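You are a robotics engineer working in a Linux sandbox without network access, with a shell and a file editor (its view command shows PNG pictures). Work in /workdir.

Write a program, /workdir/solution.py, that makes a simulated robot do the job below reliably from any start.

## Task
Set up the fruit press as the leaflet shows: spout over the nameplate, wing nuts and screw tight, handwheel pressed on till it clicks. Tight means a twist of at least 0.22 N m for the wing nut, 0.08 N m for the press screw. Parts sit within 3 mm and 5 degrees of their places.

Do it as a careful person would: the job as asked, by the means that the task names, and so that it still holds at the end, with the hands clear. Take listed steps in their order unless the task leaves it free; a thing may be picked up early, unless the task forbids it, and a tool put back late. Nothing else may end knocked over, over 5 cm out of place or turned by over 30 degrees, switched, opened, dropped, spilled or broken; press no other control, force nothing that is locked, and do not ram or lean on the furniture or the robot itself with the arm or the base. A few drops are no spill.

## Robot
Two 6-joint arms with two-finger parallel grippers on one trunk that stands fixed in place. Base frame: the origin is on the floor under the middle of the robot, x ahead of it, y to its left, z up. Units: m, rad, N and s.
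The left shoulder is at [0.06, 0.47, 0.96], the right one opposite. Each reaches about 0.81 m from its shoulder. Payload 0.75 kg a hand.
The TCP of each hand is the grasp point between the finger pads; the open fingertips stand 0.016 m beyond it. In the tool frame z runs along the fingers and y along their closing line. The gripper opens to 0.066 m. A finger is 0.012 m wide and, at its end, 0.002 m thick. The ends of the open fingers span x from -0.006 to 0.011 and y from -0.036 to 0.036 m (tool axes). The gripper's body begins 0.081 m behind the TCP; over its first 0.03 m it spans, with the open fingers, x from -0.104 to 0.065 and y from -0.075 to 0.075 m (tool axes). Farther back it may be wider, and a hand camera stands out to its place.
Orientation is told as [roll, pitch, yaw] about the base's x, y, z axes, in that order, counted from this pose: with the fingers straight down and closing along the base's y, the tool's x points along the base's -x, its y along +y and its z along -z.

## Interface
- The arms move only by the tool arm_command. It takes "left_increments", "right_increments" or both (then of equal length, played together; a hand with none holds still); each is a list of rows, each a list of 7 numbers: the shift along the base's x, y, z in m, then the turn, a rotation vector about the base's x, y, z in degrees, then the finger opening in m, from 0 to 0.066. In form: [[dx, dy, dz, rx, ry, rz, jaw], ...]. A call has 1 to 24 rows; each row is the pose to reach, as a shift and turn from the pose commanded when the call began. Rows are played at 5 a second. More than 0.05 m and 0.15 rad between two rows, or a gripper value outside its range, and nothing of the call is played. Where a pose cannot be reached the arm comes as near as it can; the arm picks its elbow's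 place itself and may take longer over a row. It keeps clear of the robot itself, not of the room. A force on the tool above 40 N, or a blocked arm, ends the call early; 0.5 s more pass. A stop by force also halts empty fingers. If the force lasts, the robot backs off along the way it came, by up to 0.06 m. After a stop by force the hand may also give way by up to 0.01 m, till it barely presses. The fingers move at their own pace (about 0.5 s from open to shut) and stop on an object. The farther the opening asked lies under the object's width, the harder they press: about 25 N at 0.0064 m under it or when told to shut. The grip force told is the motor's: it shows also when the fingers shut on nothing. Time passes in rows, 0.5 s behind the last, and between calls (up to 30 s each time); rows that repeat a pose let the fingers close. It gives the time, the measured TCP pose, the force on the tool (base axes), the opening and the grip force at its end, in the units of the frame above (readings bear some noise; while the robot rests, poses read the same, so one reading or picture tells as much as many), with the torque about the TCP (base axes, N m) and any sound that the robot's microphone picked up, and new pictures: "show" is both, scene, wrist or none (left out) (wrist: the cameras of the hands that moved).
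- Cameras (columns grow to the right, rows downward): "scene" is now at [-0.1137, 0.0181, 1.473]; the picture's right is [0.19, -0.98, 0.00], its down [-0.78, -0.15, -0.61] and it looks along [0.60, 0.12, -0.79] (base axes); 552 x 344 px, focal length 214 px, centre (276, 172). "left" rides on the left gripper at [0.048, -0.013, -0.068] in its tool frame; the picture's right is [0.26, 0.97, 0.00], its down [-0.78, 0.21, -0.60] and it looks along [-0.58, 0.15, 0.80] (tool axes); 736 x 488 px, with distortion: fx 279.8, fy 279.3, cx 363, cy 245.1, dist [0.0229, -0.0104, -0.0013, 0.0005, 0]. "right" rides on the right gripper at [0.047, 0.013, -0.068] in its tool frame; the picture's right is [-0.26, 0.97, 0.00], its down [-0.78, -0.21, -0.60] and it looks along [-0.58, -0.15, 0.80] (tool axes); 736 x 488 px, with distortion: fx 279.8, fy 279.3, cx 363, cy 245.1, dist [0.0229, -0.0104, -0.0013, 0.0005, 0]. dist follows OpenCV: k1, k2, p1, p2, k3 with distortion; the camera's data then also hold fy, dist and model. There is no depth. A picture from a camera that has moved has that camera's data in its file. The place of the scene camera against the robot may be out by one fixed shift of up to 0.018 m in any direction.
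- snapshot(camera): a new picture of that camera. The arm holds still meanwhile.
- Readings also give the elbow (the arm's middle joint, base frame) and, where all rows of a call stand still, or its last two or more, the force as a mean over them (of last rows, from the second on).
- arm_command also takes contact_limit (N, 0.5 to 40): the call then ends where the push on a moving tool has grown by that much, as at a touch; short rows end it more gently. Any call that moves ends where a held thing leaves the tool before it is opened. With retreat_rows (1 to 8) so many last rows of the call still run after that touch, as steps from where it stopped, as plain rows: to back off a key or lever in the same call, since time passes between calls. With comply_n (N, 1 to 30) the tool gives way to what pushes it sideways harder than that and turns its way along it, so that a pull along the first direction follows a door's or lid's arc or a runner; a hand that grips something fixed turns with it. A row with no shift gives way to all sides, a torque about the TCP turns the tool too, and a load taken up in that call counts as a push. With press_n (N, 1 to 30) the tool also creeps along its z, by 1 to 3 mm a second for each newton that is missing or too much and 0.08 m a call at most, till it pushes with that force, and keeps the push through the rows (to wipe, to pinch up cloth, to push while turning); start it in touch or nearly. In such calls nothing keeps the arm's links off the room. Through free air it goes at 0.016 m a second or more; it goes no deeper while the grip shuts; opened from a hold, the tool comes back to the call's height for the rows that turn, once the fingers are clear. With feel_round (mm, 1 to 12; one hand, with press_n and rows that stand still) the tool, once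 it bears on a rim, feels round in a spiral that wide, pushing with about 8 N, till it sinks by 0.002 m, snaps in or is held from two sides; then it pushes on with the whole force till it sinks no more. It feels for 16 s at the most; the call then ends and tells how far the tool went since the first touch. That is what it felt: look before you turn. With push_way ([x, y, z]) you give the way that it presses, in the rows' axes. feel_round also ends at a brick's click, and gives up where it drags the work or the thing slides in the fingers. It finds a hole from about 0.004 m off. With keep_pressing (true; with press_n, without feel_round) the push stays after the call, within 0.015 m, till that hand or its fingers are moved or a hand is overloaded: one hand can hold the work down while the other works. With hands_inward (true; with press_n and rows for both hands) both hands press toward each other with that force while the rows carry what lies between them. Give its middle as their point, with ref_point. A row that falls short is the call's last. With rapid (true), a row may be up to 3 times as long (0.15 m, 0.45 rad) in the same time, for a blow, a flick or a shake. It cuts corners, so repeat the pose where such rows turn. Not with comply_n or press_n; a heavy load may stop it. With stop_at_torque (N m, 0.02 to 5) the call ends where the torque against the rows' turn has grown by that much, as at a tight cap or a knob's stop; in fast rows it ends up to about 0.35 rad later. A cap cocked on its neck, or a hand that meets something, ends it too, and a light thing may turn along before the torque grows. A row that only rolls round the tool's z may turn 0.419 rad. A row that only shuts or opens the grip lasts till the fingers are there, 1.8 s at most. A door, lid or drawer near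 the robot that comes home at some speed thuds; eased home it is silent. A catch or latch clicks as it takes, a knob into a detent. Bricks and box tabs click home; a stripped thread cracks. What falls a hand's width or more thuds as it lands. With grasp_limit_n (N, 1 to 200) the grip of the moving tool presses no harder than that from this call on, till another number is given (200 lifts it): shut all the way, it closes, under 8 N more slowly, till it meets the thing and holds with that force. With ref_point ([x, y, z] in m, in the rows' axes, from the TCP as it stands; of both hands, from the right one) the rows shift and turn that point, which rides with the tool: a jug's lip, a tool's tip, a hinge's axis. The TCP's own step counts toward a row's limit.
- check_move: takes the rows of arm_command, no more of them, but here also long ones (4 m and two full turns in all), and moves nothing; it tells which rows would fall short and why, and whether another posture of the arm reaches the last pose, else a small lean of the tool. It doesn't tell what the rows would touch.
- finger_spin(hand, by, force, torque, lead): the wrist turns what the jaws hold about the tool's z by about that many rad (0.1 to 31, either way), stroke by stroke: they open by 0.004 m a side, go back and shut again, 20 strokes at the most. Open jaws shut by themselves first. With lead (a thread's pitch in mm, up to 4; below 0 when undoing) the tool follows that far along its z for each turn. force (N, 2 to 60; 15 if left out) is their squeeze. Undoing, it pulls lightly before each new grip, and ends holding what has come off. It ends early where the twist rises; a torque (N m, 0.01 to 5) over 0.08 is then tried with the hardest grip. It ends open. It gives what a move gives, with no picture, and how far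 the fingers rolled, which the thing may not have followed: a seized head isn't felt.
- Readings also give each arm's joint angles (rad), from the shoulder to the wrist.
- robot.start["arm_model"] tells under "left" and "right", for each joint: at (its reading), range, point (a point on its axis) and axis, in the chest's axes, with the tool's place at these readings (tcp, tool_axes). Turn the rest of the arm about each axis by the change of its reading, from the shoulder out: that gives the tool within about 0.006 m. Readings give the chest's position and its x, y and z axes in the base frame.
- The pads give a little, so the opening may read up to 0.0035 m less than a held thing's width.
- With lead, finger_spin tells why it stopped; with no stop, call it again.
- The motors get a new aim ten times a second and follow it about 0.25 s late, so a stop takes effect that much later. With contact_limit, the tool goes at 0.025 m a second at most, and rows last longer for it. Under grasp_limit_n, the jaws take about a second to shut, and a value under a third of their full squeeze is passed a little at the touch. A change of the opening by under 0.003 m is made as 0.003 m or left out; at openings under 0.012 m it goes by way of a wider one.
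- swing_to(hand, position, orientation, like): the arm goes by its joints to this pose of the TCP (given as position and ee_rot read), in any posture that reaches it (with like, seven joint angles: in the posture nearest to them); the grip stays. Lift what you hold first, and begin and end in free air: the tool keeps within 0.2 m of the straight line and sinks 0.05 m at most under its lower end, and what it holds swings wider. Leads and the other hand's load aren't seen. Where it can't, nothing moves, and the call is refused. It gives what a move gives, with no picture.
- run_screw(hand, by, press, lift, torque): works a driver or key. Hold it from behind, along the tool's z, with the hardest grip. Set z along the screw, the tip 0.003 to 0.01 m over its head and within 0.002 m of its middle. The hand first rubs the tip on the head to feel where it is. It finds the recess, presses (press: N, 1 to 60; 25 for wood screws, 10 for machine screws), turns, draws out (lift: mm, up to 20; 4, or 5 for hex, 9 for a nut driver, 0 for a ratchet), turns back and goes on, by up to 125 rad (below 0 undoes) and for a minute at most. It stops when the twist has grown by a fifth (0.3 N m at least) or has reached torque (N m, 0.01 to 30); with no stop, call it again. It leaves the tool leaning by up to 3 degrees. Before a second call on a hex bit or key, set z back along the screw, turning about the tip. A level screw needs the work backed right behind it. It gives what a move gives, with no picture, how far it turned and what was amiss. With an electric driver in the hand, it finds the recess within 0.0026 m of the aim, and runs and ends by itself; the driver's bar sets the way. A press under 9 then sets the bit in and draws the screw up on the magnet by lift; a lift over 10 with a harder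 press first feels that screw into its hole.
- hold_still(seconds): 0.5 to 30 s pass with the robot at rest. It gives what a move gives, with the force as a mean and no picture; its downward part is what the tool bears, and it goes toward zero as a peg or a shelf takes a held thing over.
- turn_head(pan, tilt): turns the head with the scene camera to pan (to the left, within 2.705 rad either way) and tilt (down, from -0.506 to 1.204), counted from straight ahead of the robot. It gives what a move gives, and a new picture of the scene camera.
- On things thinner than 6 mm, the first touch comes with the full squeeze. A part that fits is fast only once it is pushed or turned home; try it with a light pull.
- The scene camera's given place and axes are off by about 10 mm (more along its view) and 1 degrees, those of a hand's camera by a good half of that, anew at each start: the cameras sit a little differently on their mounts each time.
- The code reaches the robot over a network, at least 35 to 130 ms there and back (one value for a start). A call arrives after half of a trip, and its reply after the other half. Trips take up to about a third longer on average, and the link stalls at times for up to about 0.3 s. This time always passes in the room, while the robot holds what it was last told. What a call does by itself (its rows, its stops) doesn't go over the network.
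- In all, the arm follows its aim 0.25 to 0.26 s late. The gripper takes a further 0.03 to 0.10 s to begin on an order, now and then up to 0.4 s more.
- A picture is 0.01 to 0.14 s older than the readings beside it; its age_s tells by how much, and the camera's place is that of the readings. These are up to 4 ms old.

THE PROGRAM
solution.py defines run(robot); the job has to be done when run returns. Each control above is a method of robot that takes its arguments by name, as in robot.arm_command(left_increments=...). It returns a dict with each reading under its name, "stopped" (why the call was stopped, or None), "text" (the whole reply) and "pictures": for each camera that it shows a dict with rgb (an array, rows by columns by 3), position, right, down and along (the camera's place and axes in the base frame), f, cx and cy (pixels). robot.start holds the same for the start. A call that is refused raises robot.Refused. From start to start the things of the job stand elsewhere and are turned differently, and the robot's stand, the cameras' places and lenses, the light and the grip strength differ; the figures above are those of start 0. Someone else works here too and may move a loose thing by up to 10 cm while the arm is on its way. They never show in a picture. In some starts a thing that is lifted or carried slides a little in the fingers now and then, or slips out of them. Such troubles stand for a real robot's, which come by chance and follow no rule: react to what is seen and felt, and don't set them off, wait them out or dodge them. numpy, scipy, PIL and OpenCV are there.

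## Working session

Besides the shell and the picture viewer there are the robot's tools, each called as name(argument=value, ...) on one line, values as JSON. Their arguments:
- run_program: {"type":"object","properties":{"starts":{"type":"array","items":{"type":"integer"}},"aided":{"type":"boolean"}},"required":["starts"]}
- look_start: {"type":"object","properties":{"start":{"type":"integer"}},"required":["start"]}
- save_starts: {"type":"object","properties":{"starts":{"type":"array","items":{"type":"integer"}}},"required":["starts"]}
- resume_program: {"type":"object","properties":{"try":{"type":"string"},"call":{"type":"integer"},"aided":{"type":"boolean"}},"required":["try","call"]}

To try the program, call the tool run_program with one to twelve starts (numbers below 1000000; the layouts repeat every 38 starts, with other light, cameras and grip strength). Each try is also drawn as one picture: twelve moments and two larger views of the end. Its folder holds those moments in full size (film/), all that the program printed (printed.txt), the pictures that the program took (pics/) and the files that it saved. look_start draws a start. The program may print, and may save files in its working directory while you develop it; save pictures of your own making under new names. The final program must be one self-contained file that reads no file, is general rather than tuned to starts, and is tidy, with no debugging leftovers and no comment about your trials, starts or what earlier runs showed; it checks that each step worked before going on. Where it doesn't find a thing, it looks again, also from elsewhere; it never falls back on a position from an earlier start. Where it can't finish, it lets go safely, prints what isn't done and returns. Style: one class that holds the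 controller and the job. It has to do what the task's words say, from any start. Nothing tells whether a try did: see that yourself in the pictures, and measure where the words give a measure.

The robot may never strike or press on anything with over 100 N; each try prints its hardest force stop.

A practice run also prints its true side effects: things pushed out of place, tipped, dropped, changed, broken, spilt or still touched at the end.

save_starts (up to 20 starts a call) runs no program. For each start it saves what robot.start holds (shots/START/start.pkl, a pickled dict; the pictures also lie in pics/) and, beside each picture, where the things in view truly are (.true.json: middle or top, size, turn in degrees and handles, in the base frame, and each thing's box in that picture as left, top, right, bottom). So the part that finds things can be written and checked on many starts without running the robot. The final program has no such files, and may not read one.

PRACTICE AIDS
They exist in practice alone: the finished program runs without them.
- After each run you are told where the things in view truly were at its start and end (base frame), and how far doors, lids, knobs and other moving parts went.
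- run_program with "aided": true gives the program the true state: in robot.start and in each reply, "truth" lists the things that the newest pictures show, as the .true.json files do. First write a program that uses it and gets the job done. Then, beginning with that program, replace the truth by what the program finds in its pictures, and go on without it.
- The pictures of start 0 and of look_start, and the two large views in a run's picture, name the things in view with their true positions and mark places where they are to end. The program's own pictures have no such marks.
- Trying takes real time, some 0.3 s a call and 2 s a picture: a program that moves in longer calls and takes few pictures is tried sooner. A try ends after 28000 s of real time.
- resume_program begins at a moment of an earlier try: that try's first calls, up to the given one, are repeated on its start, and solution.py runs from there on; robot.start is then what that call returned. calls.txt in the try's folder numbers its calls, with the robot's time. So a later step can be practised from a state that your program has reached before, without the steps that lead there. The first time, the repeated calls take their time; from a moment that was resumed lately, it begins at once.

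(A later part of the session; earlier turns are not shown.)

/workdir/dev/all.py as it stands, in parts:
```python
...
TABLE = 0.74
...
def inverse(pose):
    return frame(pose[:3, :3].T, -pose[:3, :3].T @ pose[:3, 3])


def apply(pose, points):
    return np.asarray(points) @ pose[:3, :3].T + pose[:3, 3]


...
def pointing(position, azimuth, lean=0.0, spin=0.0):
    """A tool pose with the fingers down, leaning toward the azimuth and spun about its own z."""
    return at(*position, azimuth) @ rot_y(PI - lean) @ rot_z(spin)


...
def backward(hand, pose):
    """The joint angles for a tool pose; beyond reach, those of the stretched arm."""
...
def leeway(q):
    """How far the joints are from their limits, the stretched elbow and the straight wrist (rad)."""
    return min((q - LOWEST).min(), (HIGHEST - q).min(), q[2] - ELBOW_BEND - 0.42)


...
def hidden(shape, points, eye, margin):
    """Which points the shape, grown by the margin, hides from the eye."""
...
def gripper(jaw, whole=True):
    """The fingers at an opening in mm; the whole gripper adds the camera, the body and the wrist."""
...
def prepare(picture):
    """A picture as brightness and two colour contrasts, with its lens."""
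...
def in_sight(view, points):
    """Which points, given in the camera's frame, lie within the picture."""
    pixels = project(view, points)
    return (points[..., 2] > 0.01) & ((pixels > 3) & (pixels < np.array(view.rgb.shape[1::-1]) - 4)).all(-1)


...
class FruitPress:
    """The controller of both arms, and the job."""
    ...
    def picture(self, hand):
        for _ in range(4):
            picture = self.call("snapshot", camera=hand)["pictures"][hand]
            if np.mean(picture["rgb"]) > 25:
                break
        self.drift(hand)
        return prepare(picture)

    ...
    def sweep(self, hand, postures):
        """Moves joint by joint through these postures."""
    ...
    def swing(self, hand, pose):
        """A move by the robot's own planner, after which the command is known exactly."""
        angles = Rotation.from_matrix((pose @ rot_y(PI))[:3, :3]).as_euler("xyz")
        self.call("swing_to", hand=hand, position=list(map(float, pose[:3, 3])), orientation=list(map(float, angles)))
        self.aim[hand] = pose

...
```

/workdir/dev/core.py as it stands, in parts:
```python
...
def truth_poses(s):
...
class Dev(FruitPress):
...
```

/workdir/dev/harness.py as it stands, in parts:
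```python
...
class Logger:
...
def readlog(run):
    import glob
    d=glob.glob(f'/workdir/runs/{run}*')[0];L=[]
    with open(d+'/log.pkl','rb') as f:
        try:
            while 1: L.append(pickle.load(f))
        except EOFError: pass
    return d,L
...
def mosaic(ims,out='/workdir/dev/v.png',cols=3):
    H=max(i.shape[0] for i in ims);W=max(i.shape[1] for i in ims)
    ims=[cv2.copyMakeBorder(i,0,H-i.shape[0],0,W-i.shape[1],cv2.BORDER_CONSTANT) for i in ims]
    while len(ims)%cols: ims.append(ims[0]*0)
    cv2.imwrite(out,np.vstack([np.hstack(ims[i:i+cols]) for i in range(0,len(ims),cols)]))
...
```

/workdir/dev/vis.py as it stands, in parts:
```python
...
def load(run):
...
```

```bash
cd /workdir; grep -v -E "settle|descend" runs/033_start4/dev.txt | cut -c1-170 | head -120; grep -h -E "MODEL|CHEAT|TROUBLE|STOP|PULLED" runs/033_start{24,10}/dev.txt | cut -c1-170
```

```text
0 LAYOUT 4
4 sight left base 0.88 351 1.3 True [ 0.3 -1.4 -0.3]
6 sight left base 0.88 234 1.3 True [-0.3 -0.4  0.3]
8 sight left base 0.95 277 0.4 True [ 0.1 -0.  -0.6]
10 sight left base 0.94 316 0.7 True [ 0.7 -0.1  0.2]
13 sight right base 0.89 425 3.6 True [-4.2 12.   2.5]
15 sight right base 0.33 391 0.8 False [0. 0. 0.]
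16 MARK cal
16 TOW [-189.9  -69.4    0.    -0.     0.   -90. ] ['beam']
16 PLAN beam left [0.39 0.44] 1.08 lean 0.0 drawback 0.0 1.0 s
18 sight left beam 0.96 155 0.7 True [ 0.4  0.1 -0.7]
20 sight left beam 0.99 153 0.7 True [ 0.3 -0.2 -0.2]
28 hold beam 0.97 150 [ 0.3 -0.1  0.1 -0.4 -1.1 -0. ] w 0.0317
31 hold beam 0.96 150 [ 0.   0.  -0.1 -0.1  0.   0. ] w 0.0317
45 sight left beam 0.99 157 0.4 True [-0.2 -0.4 -0.3]
45 MARK clear
47 sight left base 0.96 138 0.6 True [0.5 0.4 0.3]
50 drag [-60.8 -34.7   0.    0.    0.    0. ] [-5.3  3.   2.8] 0.0173
51 drag [-56.3 -39.    0.3   0.2   0.6  -1.8] [14.7 -5.4  0.6] 0.0173
52 drag [-53.8 -39.7   0.4  -0.3   0.2  -1.7] [15.2 -2.2 -1.3] 0.0173
53 drag [-50.9 -39.7   0.7  -0.2   0.4  -1.3] [15.7  2.6  1.2] 0.0173
54 drag [-43.  -32.1   2.5  -0.3   0.   -0.8] [14.7  2.5  1. ] 0.0168
55 drag [-26.3 -14.7   5.2  -0.6  -0.3   0.9] [13.9  2.5 -4.6] 0.015
56 drag [-3.6  2.7  6.7 -0.1 -0.5  0.7] [17.1 -0.9 -6.1] 0.015
58 PULLED left -0.1 [-0.0608 -0.0347 -0.    ] [-56.9 -35.8  -6.7  -0.1   0.2  -0.9]
60 MODEL ERR [-9.  -4.9  0.  -0.   0.   0.1] 0
61 sight left base 0.96 124 1.2 True [-9.5 -3.3 -0.1]
63 sight left base 0.95 150 0.5 True [-0.  -0.3  0.2]
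66 drag [-61.  -34.4   0.    0.    0.    0. ] [-5.9  2.3  1.6] 0.0161
67 drag [-58.8 -35.7   0.4   0.4   0.8  -1.7] [14.2 -7.1  1.3] 0.0152
68 drag [-54.9 -38.2   0.9  -0.3   0.4  -1.8] [17.5 -5.7  0.4] 0.015
69 drag [-52.  -38.4   0.9  -0.3   0.4  -1.6] [16.9 -0.5  1.1] 0.015
70 drag [-24.8  -8.1   1.2  -0.7   0.2   2.6] [ 9.8 -1.1 -4.3] 0.015
71 drag [-9.7 -3.9  2.3  0.6 -0.6 -0.7] [14.1 -5.1 -0.6] 0.0147
72 drag [ 0.  -3.5  3.1 -0.5 -0.3 -0.4] [14.8 -3.6 -1.6] 0.0147
74 PULLED left -0.1 [-0.061  -0.0344 -0.    ] [-60.2 -30.2  -1.5   0.3   0.2   0.3]
76 MODEL ERR [-3.2  1.9 -0.  -0.   0.  -0.5] 0
77 sight left base 0.99 122 0.5 True [-2.3  1.6 -0.3]
79 sight left base 0.95 164 1.1 True [-0.3  0.5  0.2]
82 drag [-59.8 -36.4   0.    0.    0.    0. ] [-2.1  1.7  1.8] 0.0159
83 drag [-59.1 -36.4   0.3   0.3   0.5  -2. ] [14.1 -8.  -0.4] 0.0152
84 drag [-54.3 -37.8   0.2  -0.2   0.2  -1.8] [14.1 -4.7 -1. ] 0.0152
85 drag [-43.7 -28.9   1.2  -0.6   0.2  -0.1] [11.7 -2.1 -6.5] 0.0152
86 drag [-30.  -19.    2.7   0.2  -0.4  -0.7] [12.1 -2.5 -4.7] 0.0145
87 drag [-14.4 -10.1   4.8  -0.3   0.   -0.1] [12.5  0.1 -2.1] 0.0143
88 drag [14.8  9.2  5.4 -0.2 -0.5  2.1] [ 9.7 -2.4 -5.3] 0.0131
90 PULLED left -0.1 [-0.0598 -0.0364  0.    ] [-76.5 -47.   -4.5   0.1   0.7  -2.2]
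92 MODEL ERR [-8.   4.8 -0.  -0.   0.  -1.1] 0
93 sight left base 0.94 149 1.0 True [-2.9  7.8 -0.1]
95 sight left base 0.94 163 0.8 True [-0.4 -0.1  0.1]
98 drag [-56.7 -41.    0.    0.    0.    0. ] [-2.2  1.2  1. ] 0.017
99 drag [-57.1 -40.8   0.5   0.1   0.2  -1.2] [3.  4.5 5. ] 0.017
100 drag [-55.9 -37.4   0.1  -0.1   0.2  -2.6] [7.5 4.  3.8] 0.0152
101 drag [-25.2 -17.    0.2  -0.    1.1   2.3] [ 6.4 -1.6 -0.6] 0.0147
102 drag [-25.6 -16.4   0.5   0.3   0.   -2. ] [11.2 -1.2  3.2] 0.0145
103 drag [ 0.9 -1.7  2.3 -0.5 -0.1  1.2] [ 6.3 -1.6 -0.8] 0.014
105 PULLED left -0.1 [-0.0567 -0.041   0.    ] [-58.  -39.2  -2.4   0.7  -0.   -1.4]
107 MODEL ERR [-6.6  7.7 -0.  -0.   0.  -0.2] 0
108 sight left base 0.93 148 1.0 True [2.7 9.4 0.1]
110 sight left base 0.87 275 1.0 True [-0.6  0.2 -0.4]
113 drag [69.8  4.7  0.   0.   0.   0. ] [-4.5  3.4  2.2] 0.0177
114 drag [69.   8.3  0.8 -0.1 -0.9  2.8] [-13.4   9.3   9.1] 0.0152
115 drag [42.7 -4.1  3.8 -0.9  0.  -0.9] [-3.5  1.3 -5.8] 0.0152
116 drag [13.8 -5.5  2.3 -0.2  0.4 -1.7] [-5.3  8.5 -4.4] 0.014
117 drag [-0.3  0.5  0.8  0.2  0.3 -0.2] [-5.6  7.4 -4.9] 0.0136
119 PULLED left 0.1 [ 0.0698  0.0047 -0.    ] [70.1  3.9 -1.  -0.2 -0.6  0. ]
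121 MODEL ERR [-11.2   1.6  -0.1  -0.   -0.    1.8] 0
122 sight left base 0.94 329 1.4 True [-1.5  9.4  0. ]
125 sight left base 0.97 153 0.9 True [ 0.6  1.  -0.1]
129 drag [-52.7 -20.2   0.    0.    0.    0. ] [-1.9  1.6  2.1] 0.0175
130 drag [-48.7 -19.8  -0.2  -0.4   0.3  -0.5] [5.2 0.1 0.6] 0.0177
131 drag [-39.8 -18.4   0.1  -0.4   0.2  -1.4] [ 6.4  1.1 -0.2] 0.0177
132 drag [-36.8 -17.4   0.2  -0.2  -0.   -1.7] [7.9 2.4 1.6] 0.0177
133 drag [-26.7 -13.6   1.9  -0.2   0.1  -0.9] [ 9.1 -0.5  2.7] 0.0177
134 drag [ 9.9  2.8  4.9 -0.8 -0.8  1.9] [ 3.4  6.6 -0.1] 0.0177
136 PULLED left -0.1 [-0.0527 -0.0202  0.    ] [-62.7 -22.7  -5.1   0.7   0.7  -2.1]
138 MODEL ERR [ 1.   4.1 -0.  -0.1 -0.  -0.5] 0
139 sight left base 0.97 188 0.8 True [ 4.8 -2.  -0.5]
142 sight left base 0.93 262 0.5 True [-0.6 -0.   0.1]
145 drag [26.6  4.6  0.   0.   0.   0. ] [-3.1  1.2  2.5] 0.0154
146 drag [23.8  6.1  1.2 -0.4 -1.   2. ] [-13.3   7.8   8.3] 0.015
147 drag [ 2.7  0.3  2.9 -0.5  0.2  0.2] [-4.5 -2.1 -5.8] 0.015
149 PULLED left 0.1 [0.0266 0.0046 0.    ] [24.3  4.1 -2.6  0.5 -0.1 -0.1]
151 MODEL ERR [-2.5 -0.7 -0.2 -0.1 -0.   0.2] 0
152 sight left base 0.88 325 0.6 True [-0.   1.8  0.2]
153 MARK towed
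54 PULLED right 0.1 [-0.0525  0.0463 -0.    ] [-60.2  50.4  -2.6  -0.3   0.3   0.6]
56 MODEL ERR [-5.1  2.9  0.  -0.  -0.  -0.6] 0
66 STOP arm_command stopped in row 3 (right hand): the held thing left the tool; the commanded pose is now the measured one ['stopped in row 3 (right hand): the held thin
68 PULLED right -0.1 [-0.0642 -0.028  -0.    ] [-89.8  -4.   -7.6  -0.1   0.9   3.5]
70 MODEL ERR [65.9  0.8  0.2  0.  -0.1  3.1] 0
71 CHEAT
83 PULLED right -0.1 [-0.0665 -0.0217  0.    ] [-76.8 -14.1  -4.1  -0.4  -1.3   2.1]
85 MODEL ERR [-13.7   3.4  -0.   -0.   -0.   -0.6] 0
98 PULLED right -0.1 [-0.0613 -0.0339  0.    ] [-60.8 -41.2  -3.5  -0.4   0.8  -0.8]
100 MODEL ERR [ 5.4 14.4 -0.  -0.   0.   2.4] 0
112 PULLED right -0.1 [-0.0623 -0.0234 -0.    ] [-61.  -23.7  -1.1   0.   -0.1  -0.4]
114 MODEL ERR [ 7.9 13.2  0.1 -0.  -0.   0.2] 0
126 PULLED right 0.1 [ 0.0595  0.0241 -0.    ] [61.9 22.  -3.4 -0.4  0.3 -0.6]
128 MODEL ERR [  1.3 -11.3   0.3   0.   -0.1  -2.4] 0
79 PULLED left -0.1 [-0.063  -0.0305 -0.    ] [-70.4 -37.2  -6.1   0.2   1.1  -0.6]
81 MODEL ERR [-7.5  2.5  0.   0.   0.  -1. ] 0
96 PULLED left 0.1 [-0.0655 -0.0246  0.    ] [-77.4 -33.7  -5.9   0.7   0.6  -1.6]
98 MODEL ERR [-1.3 -3.  -0.1  0.   0.  -1.9] 0
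111 PULLED left -0.1 [-0.069  -0.0115  0.    ] [-75.  -14.4  -5.1   0.7   0.3  -0.4]
113 MODEL ERR [-7.   2.2 -0.2  0.1  0.1 -2.1] 0
124 STOP arm_command stopped in row 3 (left hand): the held thing left the tool; the commanded pose is now the measured one ['stopped in row 3 (left hand): the held thing
126 PULLED left 0.1 [-0.07   -0.0011  0.    ] [-99.6 -16.8   0.6  -0.6   0.5  -2.2]
128 MODEL ERR [ 30.1 -33.2  -0.3   0.    0.1 -12.6] 0
129 CHEAT
140 PULLED left -0.1 [-0.0506 -0.0037  0.    ] [-53.4  -1.5  -5.2   0.7   0.7  -0.2]
142 MODEL ERR [ 0.3  0.7 -0.  -0.   0.  -1.3] 0
154 PULLED left 0.1 [-0.0393 -0.0025  0.    ] [-35.3   4.3  -2.2   0.5  -0.    0.9]
156 MODEL ERR [ 0.9  1.  -0.1  0.   0.   1. ] 0
```

View /workdir/runs/033_start4/film.png

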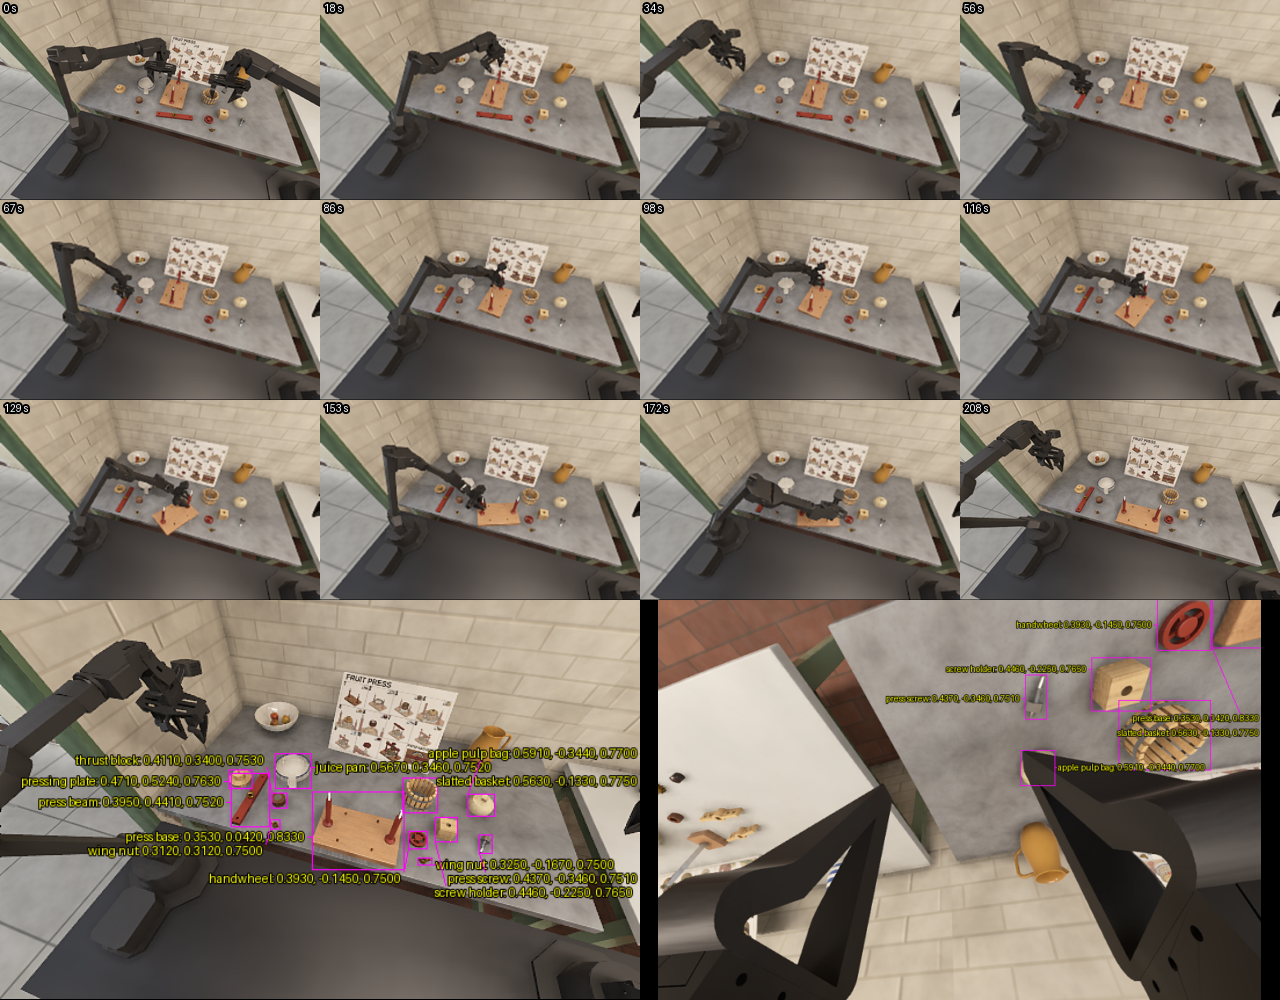

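```bash
cd /workdir; cat > dev/cover.py <<'E'
import sys; sys.path.insert(0,'/workdir/dev')
from core import *
st=pickle.load(open('/workdir/shots/0/start.pkl','rb'));s=FruitPress(Record(start=st))
X,Y=np.mgrid[.80:.12:-.004,.75:-.75:-.004];G=np.c_[X.ravel(),Y.ravel(),np.full(X.size,TABLE+.01)]
tot=np.zeros(len(G));ims=[]
V=eval(sys.argv[1])
for h,sg in(('left',1),('right',-1)):
    v=prepare(st['pictures'][h])
    for x,y,z,az,lean in V:
        T=pointing((x,sg*y,z),sg*az,lean);C=T@s.lens[h];p=apply(inverse(C),G)
        ok=in_sight(v,p);ok[ok]=~hidden(gripper(66,False),apply(inverse(T),G[ok]),s.lens[h][:3,3],.002)
        d=np.linalg.norm(G-C[:3,3],axis=1);ok&=(d<.5)
        tot+=ok
        if h=='left': print(np.degrees(backward(h,T)).round(),round(leeway(backward(h,T)),2));ims.append(ok.reshape(X.shape)*200)
ims.append(np.minimum(tot,4).reshape(X.shape)*60)
out=[]
for im in ims:
    im=cv2.cvtColor(im.astype(np.uint8),cv2.COLOR_GRAY2BGR)
    for S in range(38):
        for n,p in truth_poses(S).items(): cv2.circle(im,(int((.75-p[1,3])/.004),int((.8-p[0,3])/.004)),1,(0,0,255),-1)
    out.append(im)
mosaic(out,cols=3)
E
python3 dev/cover.py "[(.22,.44,1.03,0,0),(.42,.44,1.03,0,.2),(.42,.15,1.03,0,.2),(.22,.15,1.03,0,0)]"
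```

```text
[-11. -38. 129.   0.  89. -11.] 0.54
[ -5.  -7. 104.   1.  71.  -6.] 0.86
[-45.  19.  71.   8.  82. -46.] 0.63
[-63.  -0.  96.   0.  84. -63.] 0.63
```

View /workdir/dev/v.png

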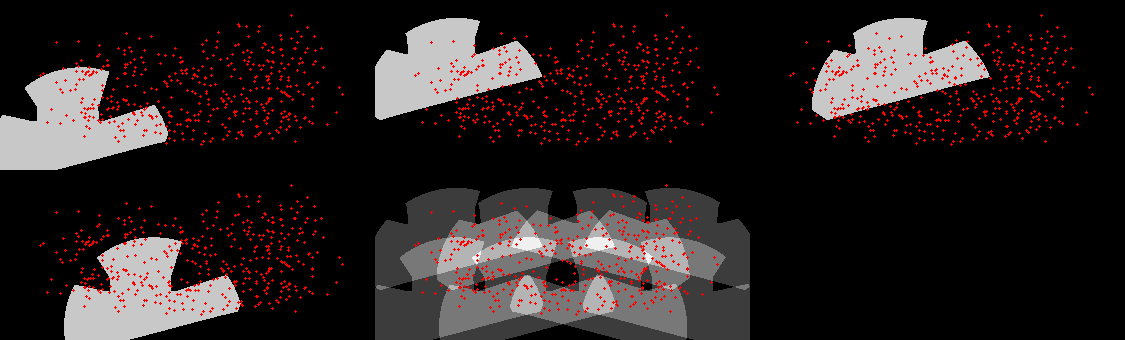

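```bash
cd /workdir; python3 dev/cover.py "[(.26,.42,1.04,-.26,0),(.34,.44,1.04,-.26,.1),(.42,.42,1.04,-.26,.2),(.43,.13,1.04,-.26,.2),(.34,.11,1.04,-.26,.1),(.25,.13,1.04,-.26,0)]"
cat > solution.py <<'E'
import sys; sys.path.insert(0,'/workdir/dev')
from exp import *
V=[(.26,.42,1.04,-.26,0),(.34,.44,1.04,-.26,.1),(.42,.42,1.04,-.26,.2),(.43,.13,1.04,-.26,.2),(.34,.11,1.04,-.26,.1),(.25,.13,1.04,-.26,0)]
def run(robot):
    s=Dev(Logger(robot))
    for h in HANDS: s.swing(h,PARKED[h])
    for h,sg in zip(HANDS,(1,-1)):
        for x,y,z,az,lean in V:
            s.sweep(h,[backward(h,pointing((x,sg*y,z),sg*az,lean))]);s.picture(h)
        if h=='left': s.sweep(h,[backward(h,PARKED[h])])
E
```

```text
[-14. -29. 121.  -0.  88.   1.] 0.57
[ -5. -18. 113.  -1.  80.  10.] 0.71
[ -7.  -7. 102.  -2.  73.   8.] 0.82
[-45.  22.  64.   6.  84. -30.] 0.5
[-54.  16.  73.   4.  87. -39.] 0.58
[-61.   6.  87.   0.  88. -46.] 0.57
```

View /workdir/dev/v.png

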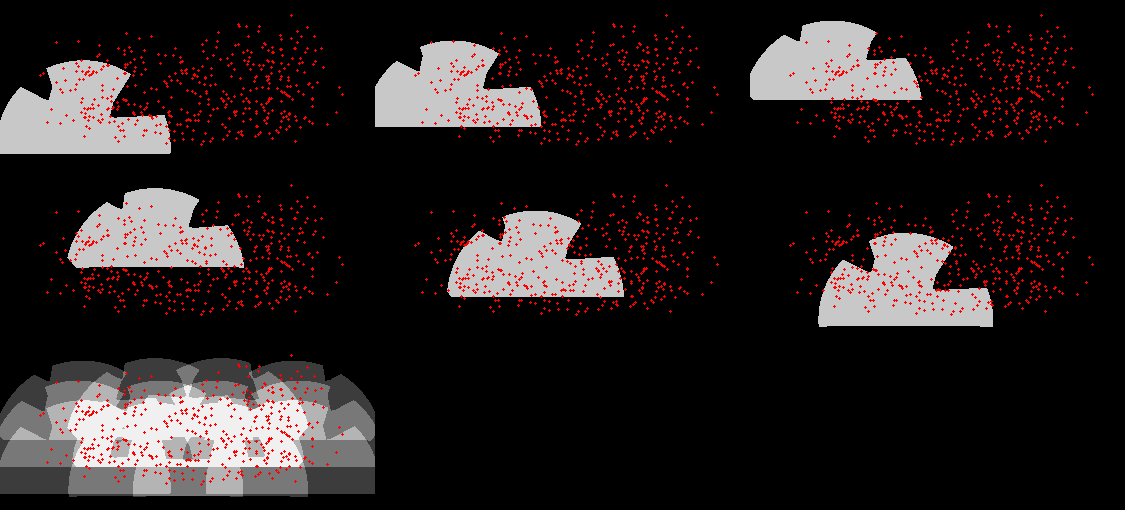

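```bash
cd /workdir; sed -i 's/^V=.*/V=[(.34,.11,1.04,-.26,.1),(.43,.13,1.04,-.26,.2),(.25,.13,1.04,-.26,0),(.26,.40,1.04,-.26,0),(.34,.42,1.04,-.26,.1),(.42,.40,1.04,-.26,.2)]/' solution.py; cat solution.py
```

```text
import sys; sys.path.insert(0,'/workdir/dev')
from exp import *
V=[(.34,.11,1.04,-.26,.1),(.43,.13,1.04,-.26,.2),(.25,.13,1.04,-.26,0),(.26,.40,1.04,-.26,0),(.34,.42,1.04,-.26,.1),(.42,.40,1.04,-.26,.2)]
def run(robot):
    s=Dev(Logger(robot))
    for h in HANDS: s.swing(h,PARKED[h])
    for h,sg in zip(HANDS,(1,-1)):
        for x,y,z,az,lean in V:
            s.sweep(h,[backward(h,pointing((x,sg*y,z),sg*az,lean))]);s.picture(h)
        if h=='left': s.sweep(h,[backward(h,PARKED[h])])
```

run_program(starts=[38,43,46,49,53,55,57,61,63,64,66,75], aided=true)

```text
start 38: the program ran to its end; ended at 37 s after 45 calls; force stops 0; side effects: none; picture: runs/034_start38/film.png
truly, at the start (base frame, m): press base middle [0.58, 0.089, 0.833], turned -100.0 degrees; juice pan middle [0.633, 0.355, 0.752], turned 106.0 degrees; slatted basket middle [0.67, -0.123, 0.775], turned -87.0 degrees; apple pulp bag middle [0.675, -0.282, 0.77], turned 57.0 degrees; pressing plate middle [0.631, 0.525, 0.763], turned 24.0 degrees; thrust block middle [0.44, 0.34, 0.753], turned 38.0 degrees; press beam middle [0.412, 0.063, 0.752], turned -98.0 degrees; wing nut middle [0.43, 0.501, 0.75], turned -102.0 degrees; wing nut middle [0.482, -0.371, 0.75], turned -67.0 degrees; press screw middle [0.555, -0.255, 0.751], turned 173.0 degrees; handwheel middle [0.436, -0.142, 0.75], turned 169.0 degrees; screw holder middle [0.546, -0.175, 0.765], turned -90.0 degrees
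truly, at the end (base frame, m): press base middle [0.58, 0.089, 0.833], turned -100.0 degrees; juice pan middle [0.633, 0.355, 0.752], turned 106.0 degrees; slatted basket middle [0.67, -0.123, 0.775], turned -87.0 degrees; apple pulp bag middle [0.675, -0.282, 0.77], turned 57.0 degrees; pressing plate middle [0.631, 0.525, 0.763], turned 24.0 degrees; thrust block middle [0.44, 0.34, 0.753], turned 38.0 degrees; press beam middle [0.412, 0.063, 0.752], turned -98.0 degrees; wing nut middle [0.43, 0.501, 0.75], turned -102.0 degrees; wing nut middle [0.482, -0.371, 0.75], turned -67.0 degrees; press screw middle [0.555, -0.255, 0.751], turned 173.0 degrees; handwheel middle [0.436, -0.142, 0.75], turned 169.0 degrees; screw holder middle [0.546, -0.175, 0.765], turned -90.0 degrees

start 43: the program ran to its end; ended at 34 s after 27 calls; force stops 0; side effects: none; picture: runs/034_start43/film.png
truly, at the start (base frame, m): press base middle [0.505, 0.006, 0.833], turned -81.0 degrees; juice pan middle [0.503, 0.265, 0.752], turned -171.0 degrees; slatted basket middle [0.551, -0.459, 0.775], turned 118.0 degrees; apple pulp bag middle [0.245, -0.339, 0.77], turned -127.0 degrees; pressing plate middle [0.438, 0.467, 0.763], turned 75.0 degrees; thrust block middle [0.313, 0.291, 0.753], turned -109.0 degrees; press beam middle [0.298, 0.126, 0.752], turned 65.0 degrees; wing nut middle [0.361, -0.104, 0.75], turned 7.0 degrees; wing nut middle [0.343, -0.043, 0.75], turned -23.0 degrees; press screw middle [0.328, -0.476, 0.751], turned -132.0 degrees; handwheel middle [0.276, -0.169, 0.75], turned 168.0 degrees; screw holder middle [0.396, -0.325, 0.765], turned -90.0 degrees; fruit press leaflet middle [0.749, -0.143, 0.873], turned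 -95.0 degrees
truly, at the end (base frame, m): press base middle [0.505, 0.006, 0.833], turned -81.0 degrees; juice pan middle [0.503, 0.265, 0.752], turned -171.0 degrees; slatted basket middle [0.551, -0.459, 0.775], turned 118.0 degrees; apple pulp bag middle [0.245, -0.339, 0.77], turned -127.0 degrees; pressing plate middle [0.438, 0.467, 0.763], turned 75.0 degrees; thrust block middle [0.313, 0.291, 0.753], turned -109.0 degrees; press beam middle [0.298, 0.126, 0.752], turned 65.0 degrees; wing nut middle [0.361, -0.104, 0.75], turned 7.0 degrees; wing nut middle [0.343, -0.043, 0.75], turned -23.0 degrees; press screw middle [0.328, -0.476, 0.751], turned -132.0 degrees; handwheel middle [0.276, -0.169, 0.75], turned 168.0 degrees; screw holder middle [0.396, -0.325, 0.765], turned -90.0 degrees; juice pitcher middle [0.802, -0.471, 0.815], turned -70.0 degrees

start 46: the program ran to its end; ended at 33 s after 27 calls; force stops 0; side effects: none; picture: runs/034_start46/film.png
truly, at the start (base frame, m): press base middle [0.461, -0.066, 0.833], turned 73.0 degrees; juice pan middle [0.476, 0.267, 0.752], turned -38.0 degrees; slatted basket middle [0.523, -0.296, 0.775], turned 83.0 degrees; apple pulp bag middle [0.541, -0.502, 0.77], turned -175.0 degrees; pressing plate middle [0.317, 0.457, 0.763], turned 115.0 degrees; thrust block middle [0.235, 0.274, 0.753], turned 81.0 degrees; press beam middle [0.246, 0.073, 0.752], turned 123.0 degrees; wing nut middle [0.584, 0.117, 0.75], turned -38.0 degrees; wing nut middle [0.245, -0.198, 0.75], turned -82.0 degrees; press screw middle [0.223, -0.118, 0.751], turned -51.0 degrees; handwheel middle [0.332, -0.471, 0.75], turned -147.0 degrees; screw holder middle [0.346, -0.325,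 0.765], turned -90.0 degrees; fruit press leaflet middle [0.733, 0.02, 0.873], turned -90.0 degrees
truly, at the end (base frame, m): press base middle [0.461, -0.066, 0.833], turned 73.0 degrees; juice pan middle [0.476, 0.267, 0.752], turned -38.0 degrees; slatted basket middle [0.523, -0.296, 0.775], turned 83.0 degrees; apple pulp bag middle [0.541, -0.502, 0.77], turned -175.0 degrees; pressing plate middle [0.317, 0.457, 0.763], turned 115.0 degrees; thrust block middle [0.235, 0.274, 0.753], turned 81.0 degrees; press beam middle [0.246, 0.073, 0.752], turned 123.0 degrees; wing nut middle [0.584, 0.117, 0.75], turned -38.0 degrees; wing nut middle [0.245, -0.198, 0.75], turned -82.0 degrees; press screw middle [0.223, -0.118, 0.751], turned -51.0 degrees; handwheel middle [0.332, -0.471, 0.75], turned -147.0 degrees; screw holder middle [0.346, -0.325, 0.765], turned -90.0 degrees; juice pitcher middle [0.752, -0.472, 0.815], turned -70.0 degrees

start 49: the program ran to its end; ended at 34 s after 27 calls; force stops 0; side effects: none; picture: runs/034_start49/film.png
truly, at the start (base frame, m): press base middle [0.434, -0.075, 0.833], turned 13.0 degrees; juice pan middle [0.502, 0.197, 0.752], turned 176.0 degrees; slatted basket middle [0.479, -0.322, 0.775], turned 6.0 degrees; apple pulp bag middle [0.518, -0.438, 0.77], turned 4.0 degrees; pressing plate middle [0.34, 0.486, 0.763], turned -127.0 degrees; thrust block middle [0.278, 0.171, 0.753], turned -168.0 degrees; press beam middle [0.234, -0.064, 0.752], turned 100.0 degrees; wing nut middle [0.265, 0.11, 0.75], turned 178.0 degrees; wing nut middle [0.273, -0.216, 0.75], turned -158.0 degrees; press screw middle [0.254, -0.39, 0.751], turned 57.0 degrees; handwheel middle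 [0.272, -0.291, 0.75], turned 101.0 degrees; screw holder middle [0.346, -0.275, 0.765], turned -90.0 degrees; fruit press leaflet middle [0.7, -0.011, 0.873], turned -88.0 degrees; juice pitcher middle [0.752, -0.422, 0.815], turned -70.0 degrees
truly, at the end (base frame, m): press base middle [0.434, -0.075, 0.833], turned 13.0 degrees; juice pan middle [0.502, 0.197, 0.752], turned 176.0 degrees; slatted basket middle [0.479, -0.322, 0.775], turned 6.0 degrees; apple pulp bag middle [0.518, -0.438, 0.77], turned 4.0 degrees; pressing plate middle [0.34, 0.486, 0.763], turned -127.0 degrees; thrust block middle [0.278, 0.171, 0.753], turned -168.0 degrees; press beam middle [0.234, -0.064, 0.752], turned 100.0 degrees; wing nut middle [0.265, 0.11, 0.75], turned 178.0 degrees; wing nut middle [0.273, -0.216, 0.75], turned -158.0 degrees; press screw middle [0.254, -0.39, 0.751], turned 57.0 degrees; handwheel middle [0.272, -0.291, 0.75], turned 101.0 degrees; screw holder middle [0.346, -0.275, 0.765], turned -90.0 degrees; juice pitcher middle [0.752, -0.422, 0.815], turned -70.0 degrees

start 53: the program ran to its end; ended at 33 s after 27 calls; force stops 0; side effects: none; picture: runs/034_start53/film.png
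truly, at the start (base frame, m): press base middle [0.58, -0.104, 0.833], turned -90.0 degrees; juice pan middle [0.633, 0.193, 0.752], turned -89.0 degrees; slatted basket middle [0.611, -0.341, 0.775], turned -142.0 degrees; apple pulp bag middle [0.608, -0.535, 0.77], turned 101.0 degrees; pressing plate middle [0.513, 0.378, 0.763], turned 8.0 degrees; thrust block middle [0.473, 0.091, 0.753], turned -21.0 degrees; press beam middle [0.407, -0.162, 0.752], turned -87.0 degrees; wing nut middle [0.439, -0.001, 0.75], turned 35.0 degrees; wing nut middle [0.45, -0.608, 0.75], turned -117.0 degrees; press screw middle [0.414, -0.367, 0.751], turned -74.0 degrees; handwheel middle [0.462, -0.484, 0.75], turned -50.0 degrees; screw holder middle [0.496, -0.375, 0.765], turned -90.0 degrees
truly, at the end (base frame, m): press base middle [0.58, -0.104, 0.833], turned -90.0 degrees; juice pan middle [0.633, 0.193, 0.752], turned -89.0 degrees; slatted basket middle [0.611, -0.341, 0.775], turned -142.0 degrees; apple pulp bag middle [0.608, -0.535, 0.77], turned 101.0 degrees; pressing plate middle [0.513, 0.378, 0.763], turned 8.0 degrees; thrust block middle [0.473, 0.091, 0.753], turned -21.0 degrees; press beam middle [0.407, -0.162, 0.752], turned -87.0 degrees; wing nut middle [0.439, -0.001, 0.75], turned 35.0 degrees; wing nut middle [0.45, -0.608, 0.75], turned -117.0 degrees; press screw middle [0.414, -0.367, 0.751], turned -74.0 degrees; handwheel middle [0.462, -0.484, 0.75], turned -50.0 degrees; screw holder middle [0.496, -0.375, 0.765], turned -90.0 degrees

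start 55: the program ran to its end; ended at 34 s after 27 calls; force stops 0; side effects: none; picture: runs/034_start55/film.png
truly, at the start (base frame, m): press base middle [0.445, 0.146, 0.833], turned -78.0 degrees; juice pan middle [0.489, 0.413, 0.752], turned -107.0 degrees; slatted basket middle [0.485, -0.072, 0.775], turned -83.0 degrees; apple pulp bag middle [0.447, -0.361, 0.77], turned -2.0 degrees; pressing plate middle [0.506, 0.576, 0.763], turned 15.0 degrees; thrust block middle [0.333, 0.392, 0.753], turned 38.0 degrees; press beam middle [0.294, 0.085, 0.752], turned 86.0 degrees; wing nut middle [0.255, 0.252, 0.75], turned 110.0 degrees; wing nut middle [0.583, -0.179, 0.75], turned -48.0 degrees; press screw middle [0.599, 0.041, 0.751], turned -153.0 degrees; handwheel middle [0.356, -0.275, 0.75], turned 6.0 degrees; screw holder middle [0.396, -0.175, 0.765], turned -90.0 degrees
truly, at the end (base frame, m): press base middle [0.445, 0.146, 0.833], turned -78.0 degrees; juice pan middle [0.489, 0.413, 0.752], turned -107.0 degrees; slatted basket middle [0.485, -0.072, 0.775], turned -83.0 degrees; apple pulp bag middle [0.447, -0.361, 0.77], turned -2.0 degrees; pressing plate middle [0.506, 0.576, 0.763], turned 15.0 degrees; thrust block middle [0.333, 0.392, 0.753], turned 38.0 degrees; press beam middle [0.294, 0.085, 0.752], turned 86.0 degrees; wing nut middle [0.255, 0.252, 0.75], turned 110.0 degrees; wing nut middle [0.583, -0.179, 0.75], turned -48.0 degrees; press screw middle [0.599, 0.041, 0.751], turned -153.0 degrees; handwheel middle [0.356, -0.275, 0.75], turned 6.0 degrees; screw holder middle [0.396, -0.175, 0.765], turned -90.0 degrees

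start 57: the program ran to its end; ended at 33 s after 27 calls; force stops 0; side effects: none; picture: runs/034_start57/film.png
truly, at the start (base frame, m): press base middle [0.517, 0.009, 0.833], turned -96.0 degrees; juice pan middle [0.54, 0.262, 0.752], turned -167.0 degrees; slatted basket middle [0.32, -0.436, 0.775], turned 76.0 degrees; apple pulp bag middle [0.629, -0.44, 0.77], turned 105.0 degrees; pressing plate middle [0.515, 0.446, 0.763], turned 83.0 degrees; thrust block middle [0.362, 0.278, 0.753], turned 60.0 degrees; press beam middle [0.272, 0.129, 0.752], turned -84.0 degrees; wing nut middle [0.363, 0.171, 0.75], turned 66.0 degrees; wing nut middle [0.355, -0.05, 0.75], turned 71.0 degrees; press screw middle [0.269, -0.242, 0.751], turned -116.0 degrees; handwheel middle [0.532, -0.542, 0.75], turned -107.0 degrees; screw holder middle [0.296, -0.274, 0.765], turned -129.0 degrees
truly, at the end (base frame, m): press base middle [0.517, 0.009, 0.833], turned -96.0 degrees; juice pan middle [0.54, 0.262, 0.752], turned -167.0 degrees; slatted basket middle [0.32, -0.436, 0.775], turned 76.0 degrees; apple pulp bag middle [0.629, -0.44, 0.77], turned 105.0 degrees; pressing plate middle [0.515, 0.446, 0.763], turned 83.0 degrees; thrust block middle [0.362, 0.278, 0.753], turned 60.0 degrees; press beam middle [0.272, 0.129, 0.752], turned -84.0 degrees; press screw middle [0.269, -0.242, 0.751], turned -116.0 degrees; handwheel middle [0.532, -0.542, 0.75], turned -107.0 degrees; screw holder middle [0.296, -0.274, 0.765], turned -129.0 degrees; juice pitcher middle [0.802, -0.472, 0.815], turned -70.0 degrees

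start 61: the program ran to its end; ended at 35 s after 27 calls; force stops 0; side effects: none; picture: runs/034_start61/film.png
truly, at the start (base frame, m): press base middle [0.621, -0.06, 0.833], turned -88.0 degrees; juice pan middle [0.663, 0.231, 0.752], turned -18.0 degrees; slatted basket middle [0.694, -0.288, 0.775], turned -14.0 degrees; apple pulp bag middle [0.691, -0.479, 0.77], turned 38.0 degrees; pressing plate middle [0.457, 0.338, 0.763], turned -63.0 degrees; thrust block middle [0.523, 0.167, 0.753], turned 85.0 degrees; press beam middle [0.49, -0.07, 0.752], turned -96.0 degrees; wing nut middle [0.408, -0.137, 0.75], turned 32.0 degrees; wing nut middle [0.413, -0.189, 0.75], turned 165.0 degrees; press screw middle [0.444, -0.405, 0.751], turned 105.0 degrees; handwheel middle [0.475, -0.267, 0.75], turned -131.0 degrees; screw holder middle [0.546, -0.375, 0.765], turned -90.0 degrees
truly, at the end (base frame, m): press base middle [0.621, -0.06, 0.833], turned -88.0 degrees; juice pan middle [0.663, 0.231, 0.752], turned -18.0 degrees; slatted basket middle [0.694, -0.288, 0.775], turned -14.0 degrees; apple pulp bag middle [0.691, -0.479, 0.77], turned 38.0 degrees; pressing plate middle [0.457, 0.338, 0.763], turned -63.0 degrees; thrust block middle [0.523, 0.167, 0.753], turned 85.0 degrees; press beam middle [0.49, -0.07, 0.752], turned -96.0 degrees; wing nut middle [0.408, -0.137, 0.75], turned 32.0 degrees; wing nut middle [0.413, -0.189, 0.75], turned 165.0 degrees; press screw middle [0.444, -0.405, 0.751], turned 105.0 degrees; handwheel middle [0.475, -0.267, 0.75], turned -131.0 degrees; screw holder middle [0.546, -0.375, 0.765], turned -90.0 degrees

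start 63: the program ran to its end; ended at 34 s after 27 calls; force stops 0; side effects: none; picture: runs/034_start63/film.png
truly, at the start (base frame, m): press base middle [0.425, -0.075, 0.833], turned -95.0 degrees; juice pan middle [0.485, 0.218, 0.752], turned -99.0 degrees; slatted basket middle [0.496, -0.316, 0.775], turned -65.0 degrees; apple pulp bag middle [0.304, -0.56, 0.77], turned -78.0 degrees; pressing plate middle [0.295, 0.404, 0.763], turned -40.0 degrees; thrust block middle [0.339, 0.179, 0.753], turned -141.0 degrees; press beam middle [0.246, -0.101, 0.752], turned -113.0 degrees; wing nut middle [0.227, 0.085, 0.75], turned -32.0 degrees; wing nut middle [0.559, -0.082, 0.75], turned 126.0 degrees; press screw middle [0.282, -0.401, 0.751], turned 75.0 degrees; handwheel middle [0.264, -0.282, 0.75], turned -110.0 degrees; screw holder middle [0.346, -0.375, 0.765], turned -90.0 degrees
truly, at the end (base frame, m): press base middle [0.425, -0.075, 0.833], turned -95.0 degrees; juice pan middle [0.485, 0.218, 0.752], turned -99.0 degrees; slatted basket middle [0.496, -0.316, 0.775], turned -65.0 degrees; apple pulp bag middle [0.304, -0.56, 0.77], turned -78.0 degrees; pressing plate middle [0.295, 0.404, 0.763], turned -40.0 degrees; thrust block middle [0.339, 0.179, 0.753], turned -141.0 degrees; press beam middle [0.246, -0.101, 0.752], turned -113.0 degrees; wing nut middle [0.227, 0.085, 0.75], turned -32.0 degrees; wing nut middle [0.559, -0.082, 0.75], turned 126.0 degrees; press screw middle [0.282, -0.401, 0.751], turned 75.0 degrees; handwheel middle [0.264, -0.282, 0.75], turned -110.0 degrees; screw holder middle [0.346, -0.375, 0.765], turned -90.0 degrees; juice pitcher middle [0.752, -0.522, 0.815], turned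 -70.0 degrees

start 64: the program ran to its end; ended at 33 s after 27 calls; force stops 0; side effects: none; picture: runs/034_start64/film.png
truly, at the start (base frame, m): press base middle [0.448, 0.144, 0.833], turned -82.0 degrees; juice pan middle [0.498, 0.398, 0.752], turned -96.0 degrees; slatted basket middle [0.527, -0.097, 0.775], turned -140.0 degrees; apple pulp bag middle [0.592, -0.257, 0.77], turned -1.0 degrees; pressing plate middle [0.312, 0.559, 0.763], turned -74.0 degrees; thrust block middle [0.329, 0.378, 0.753], turned -101.0 degrees; press beam middle [0.302, 0.21, 0.752], turned -87.0 degrees; wing nut middle [0.52, 0.554, 0.75], turned -124.0 degrees; wing nut middle [0.467, -0.329, 0.75], turned -61.0 degrees; press screw middle [0.27, -0.007, 0.751], turned -155.0 degrees; handwheel middle [0.402, -0.085, 0.75], turned -77.0 degrees; screw holder middle [0.396, -0.175, 0.765], turned -90.0 degrees
truly, at the end (base frame, m): press base middle [0.448, 0.144, 0.833], turned -82.0 degrees; juice pan middle [0.498, 0.398, 0.752], turned -96.0 degrees; slatted basket middle [0.527, -0.097, 0.775], turned -140.0 degrees; apple pulp bag middle [0.592, -0.257, 0.77], turned -1.0 degrees; pressing plate middle [0.312, 0.559, 0.763], turned -74.0 degrees; thrust block middle [0.329, 0.378, 0.753], turned -101.0 degrees; press beam middle [0.302, 0.21, 0.752], turned -87.0 degrees; wing nut middle [0.52, 0.554, 0.75], turned -124.0 degrees; wing nut middle [0.467, -0.329, 0.75], turned -61.0 degrees; press screw middle [0.27, -0.007, 0.751], turned -155.0 degrees; handwheel middle [0.402, -0.085, 0.75], turned -77.0 degrees; screw holder middle [0.396, -0.175, 0.765], turned -90.0 degrees

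start 66: the program ran to its end; ended at 35 s after 27 calls; force stops 0; side effects: none; picture: runs/034_start66/film.png
truly, at the start (base frame, m): press base middle [0.443, 0.124, 0.833], turned 178.0 degrees; juice pan middle [0.411, 0.36, 0.752], turned 35.0 degrees; slatted basket middle [0.462, -0.113, 0.775], turned 38.0 degrees; apple pulp bag middle [0.554, -0.322, 0.77], turned -123.0 degrees; pressing plate middle [0.362, 0.542, 0.763], turned 75.0 degrees; thrust block middle [0.256, 0.411, 0.753], turned -97.0 degrees; press beam middle [0.257, 0.178, 0.752], turned -92.0 degrees; wing nut middle [0.241, 0.015, 0.75], turned -112.0 degrees; wing nut middle [0.296, 0.0, 0.75], turned -74.0 degrees; press screw middle [0.236, -0.064, 0.751], turned -17.0 degrees; handwheel middle [0.281, -0.395, 0.75], turned -80.0 degrees; screw holder middle [0.346, -0.225, 0.765], turned -90.0 degrees
truly, at the end (base frame, m): press base middle [0.443, 0.124, 0.833], turned 178.0 degrees; juice pan middle [0.411, 0.36, 0.752], turned 35.0 degrees; slatted basket middle [0.462, -0.113, 0.775], turned 38.0 degrees; apple pulp bag middle [0.554, -0.322, 0.77], turned -123.0 degrees; pressing plate middle [0.362, 0.542, 0.763], turned 75.0 degrees; thrust block middle [0.256, 0.411, 0.753], turned -97.0 degrees; press beam middle [0.257, 0.178, 0.752], turned -92.0 degrees; wing nut middle [0.241, 0.015, 0.75], turned -112.0 degrees; wing nut middle [0.296, 0.0, 0.75], turned -74.0 degrees; press screw middle [0.236, -0.064, 0.751], turned -17.0 degrees; handwheel middle [0.281, -0.395, 0.75], turned -80.0 degrees; screw holder middle [0.346, -0.225, 0.765], turned -90.0 degrees; juice pitcher middle [0.752, -0.372, 0.815], turned -70.0 degrees

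start 75: the program ran to its end; ended at 34 s after 27 calls; force stops 0; side effects: none; picture: runs/034_start75/film.png
truly, at the start (base frame, m): press base middle [0.479, 0.042, 0.833], turned 170.0 degrees; juice pan middle [0.536, 0.332, 0.752], turned -166.0 degrees; slatted basket middle [0.537, -0.163, 0.775], turned -84.0 degrees; apple pulp bag middle [0.303, -0.141, 0.77], turned 170.0 degrees; pressing plate middle [0.306, 0.509, 0.763], turned 38.0 degrees; thrust block middle [0.293, 0.274, 0.753], turned -29.0 degrees; press beam middle [0.277, 0.073, 0.752], turned -75.0 degrees; wing nut middle [0.367, 0.315, 0.75], turned 159.0 degrees; wing nut middle [0.405, -0.326, 0.75], turned 60.0 degrees; press screw middle [0.604, -0.288, 0.751], turned -55.0 degrees; handwheel middle [0.421, -0.156, 0.75], turned 87.0 degrees; screw holder middle [0.396, -0.225, 0.765], turned -90.0 degrees
truly, at the end (base frame, m): press base middle [0.479, 0.042, 0.833], turned 170.0 degrees; juice pan middle [0.536, 0.332, 0.752], turned -166.0 degrees; slatted basket middle [0.537, -0.163, 0.775], turned -84.0 degrees; apple pulp bag middle [0.303, -0.141, 0.77], turned 170.0 degrees; pressing plate middle [0.306, 0.509, 0.763], turned 38.0 degrees; thrust block middle [0.293, 0.274, 0.753], turned -29.0 degrees; press beam middle [0.277, 0.073, 0.752], turned -75.0 degrees; wing nut middle [0.367, 0.315, 0.75], turned 159.0 degrees; wing nut middle [0.405, -0.326, 0.75], turned 60.0 degrees; press screw middle [0.604, -0.288, 0.751], turned -55.0 degrees; handwheel middle [0.421, -0.156, 0.75], turned 87.0 degrees; screw holder middle [0.396, -0.225, 0.765], turned -90.0 degrees; juice pitcher middle [0.802, -0.371, 0.815], turned -70.0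 degrees
```

```bash
cd /workdir; python3 - <<'E'
import sys;sys.path.insert(0,'dev')
from harness import *
import glob
d,L=readlog('034_start38')
print([(i,round(L[i][2].get('clock',0),1),int(cv2.imread(glob.glob(f'{d}/im{i:04d}_*')[0]).mean())) for i in range(len(L)) if L[i][0]=='snapshot'])
ims=[]
for S,n in((38,4),(43,4),(46,8),(57,21),(61,17),(66,8)):
    f=glob.glob(f'runs/034_start{S}/im{n:04d}_*')[0];ims.append(cv2.rotate(cv2.imread(f),cv2.ROTATE_180))
mosaic(ims,cols=2)
E
```

```text
[(4, 0, 95), (6, 0, 104), (8, 0, 83), (10, 0, 92), (12, 0, 92), (14, 0, 97), (17, 0, 5), (18, 0, 6), (19, 0, 5), (20, 0, 5), (22, 0, 7), (23, 0, 7), (24, 0, 6), (25, 0, 6), (27, 0, 5), (28, 0, 4), (29, 0, 5), (30, 0, 4), (32, 0, 5), (33, 0, 6), (34, 0, 5), (35, 0, 5), (37, 0, 6), (38, 0, 6), (39, 0, 6), (40, 0, 6), (42, 0, 8), (43, 0, 7), (44, 0, 8), (45, 0, 8)]
```

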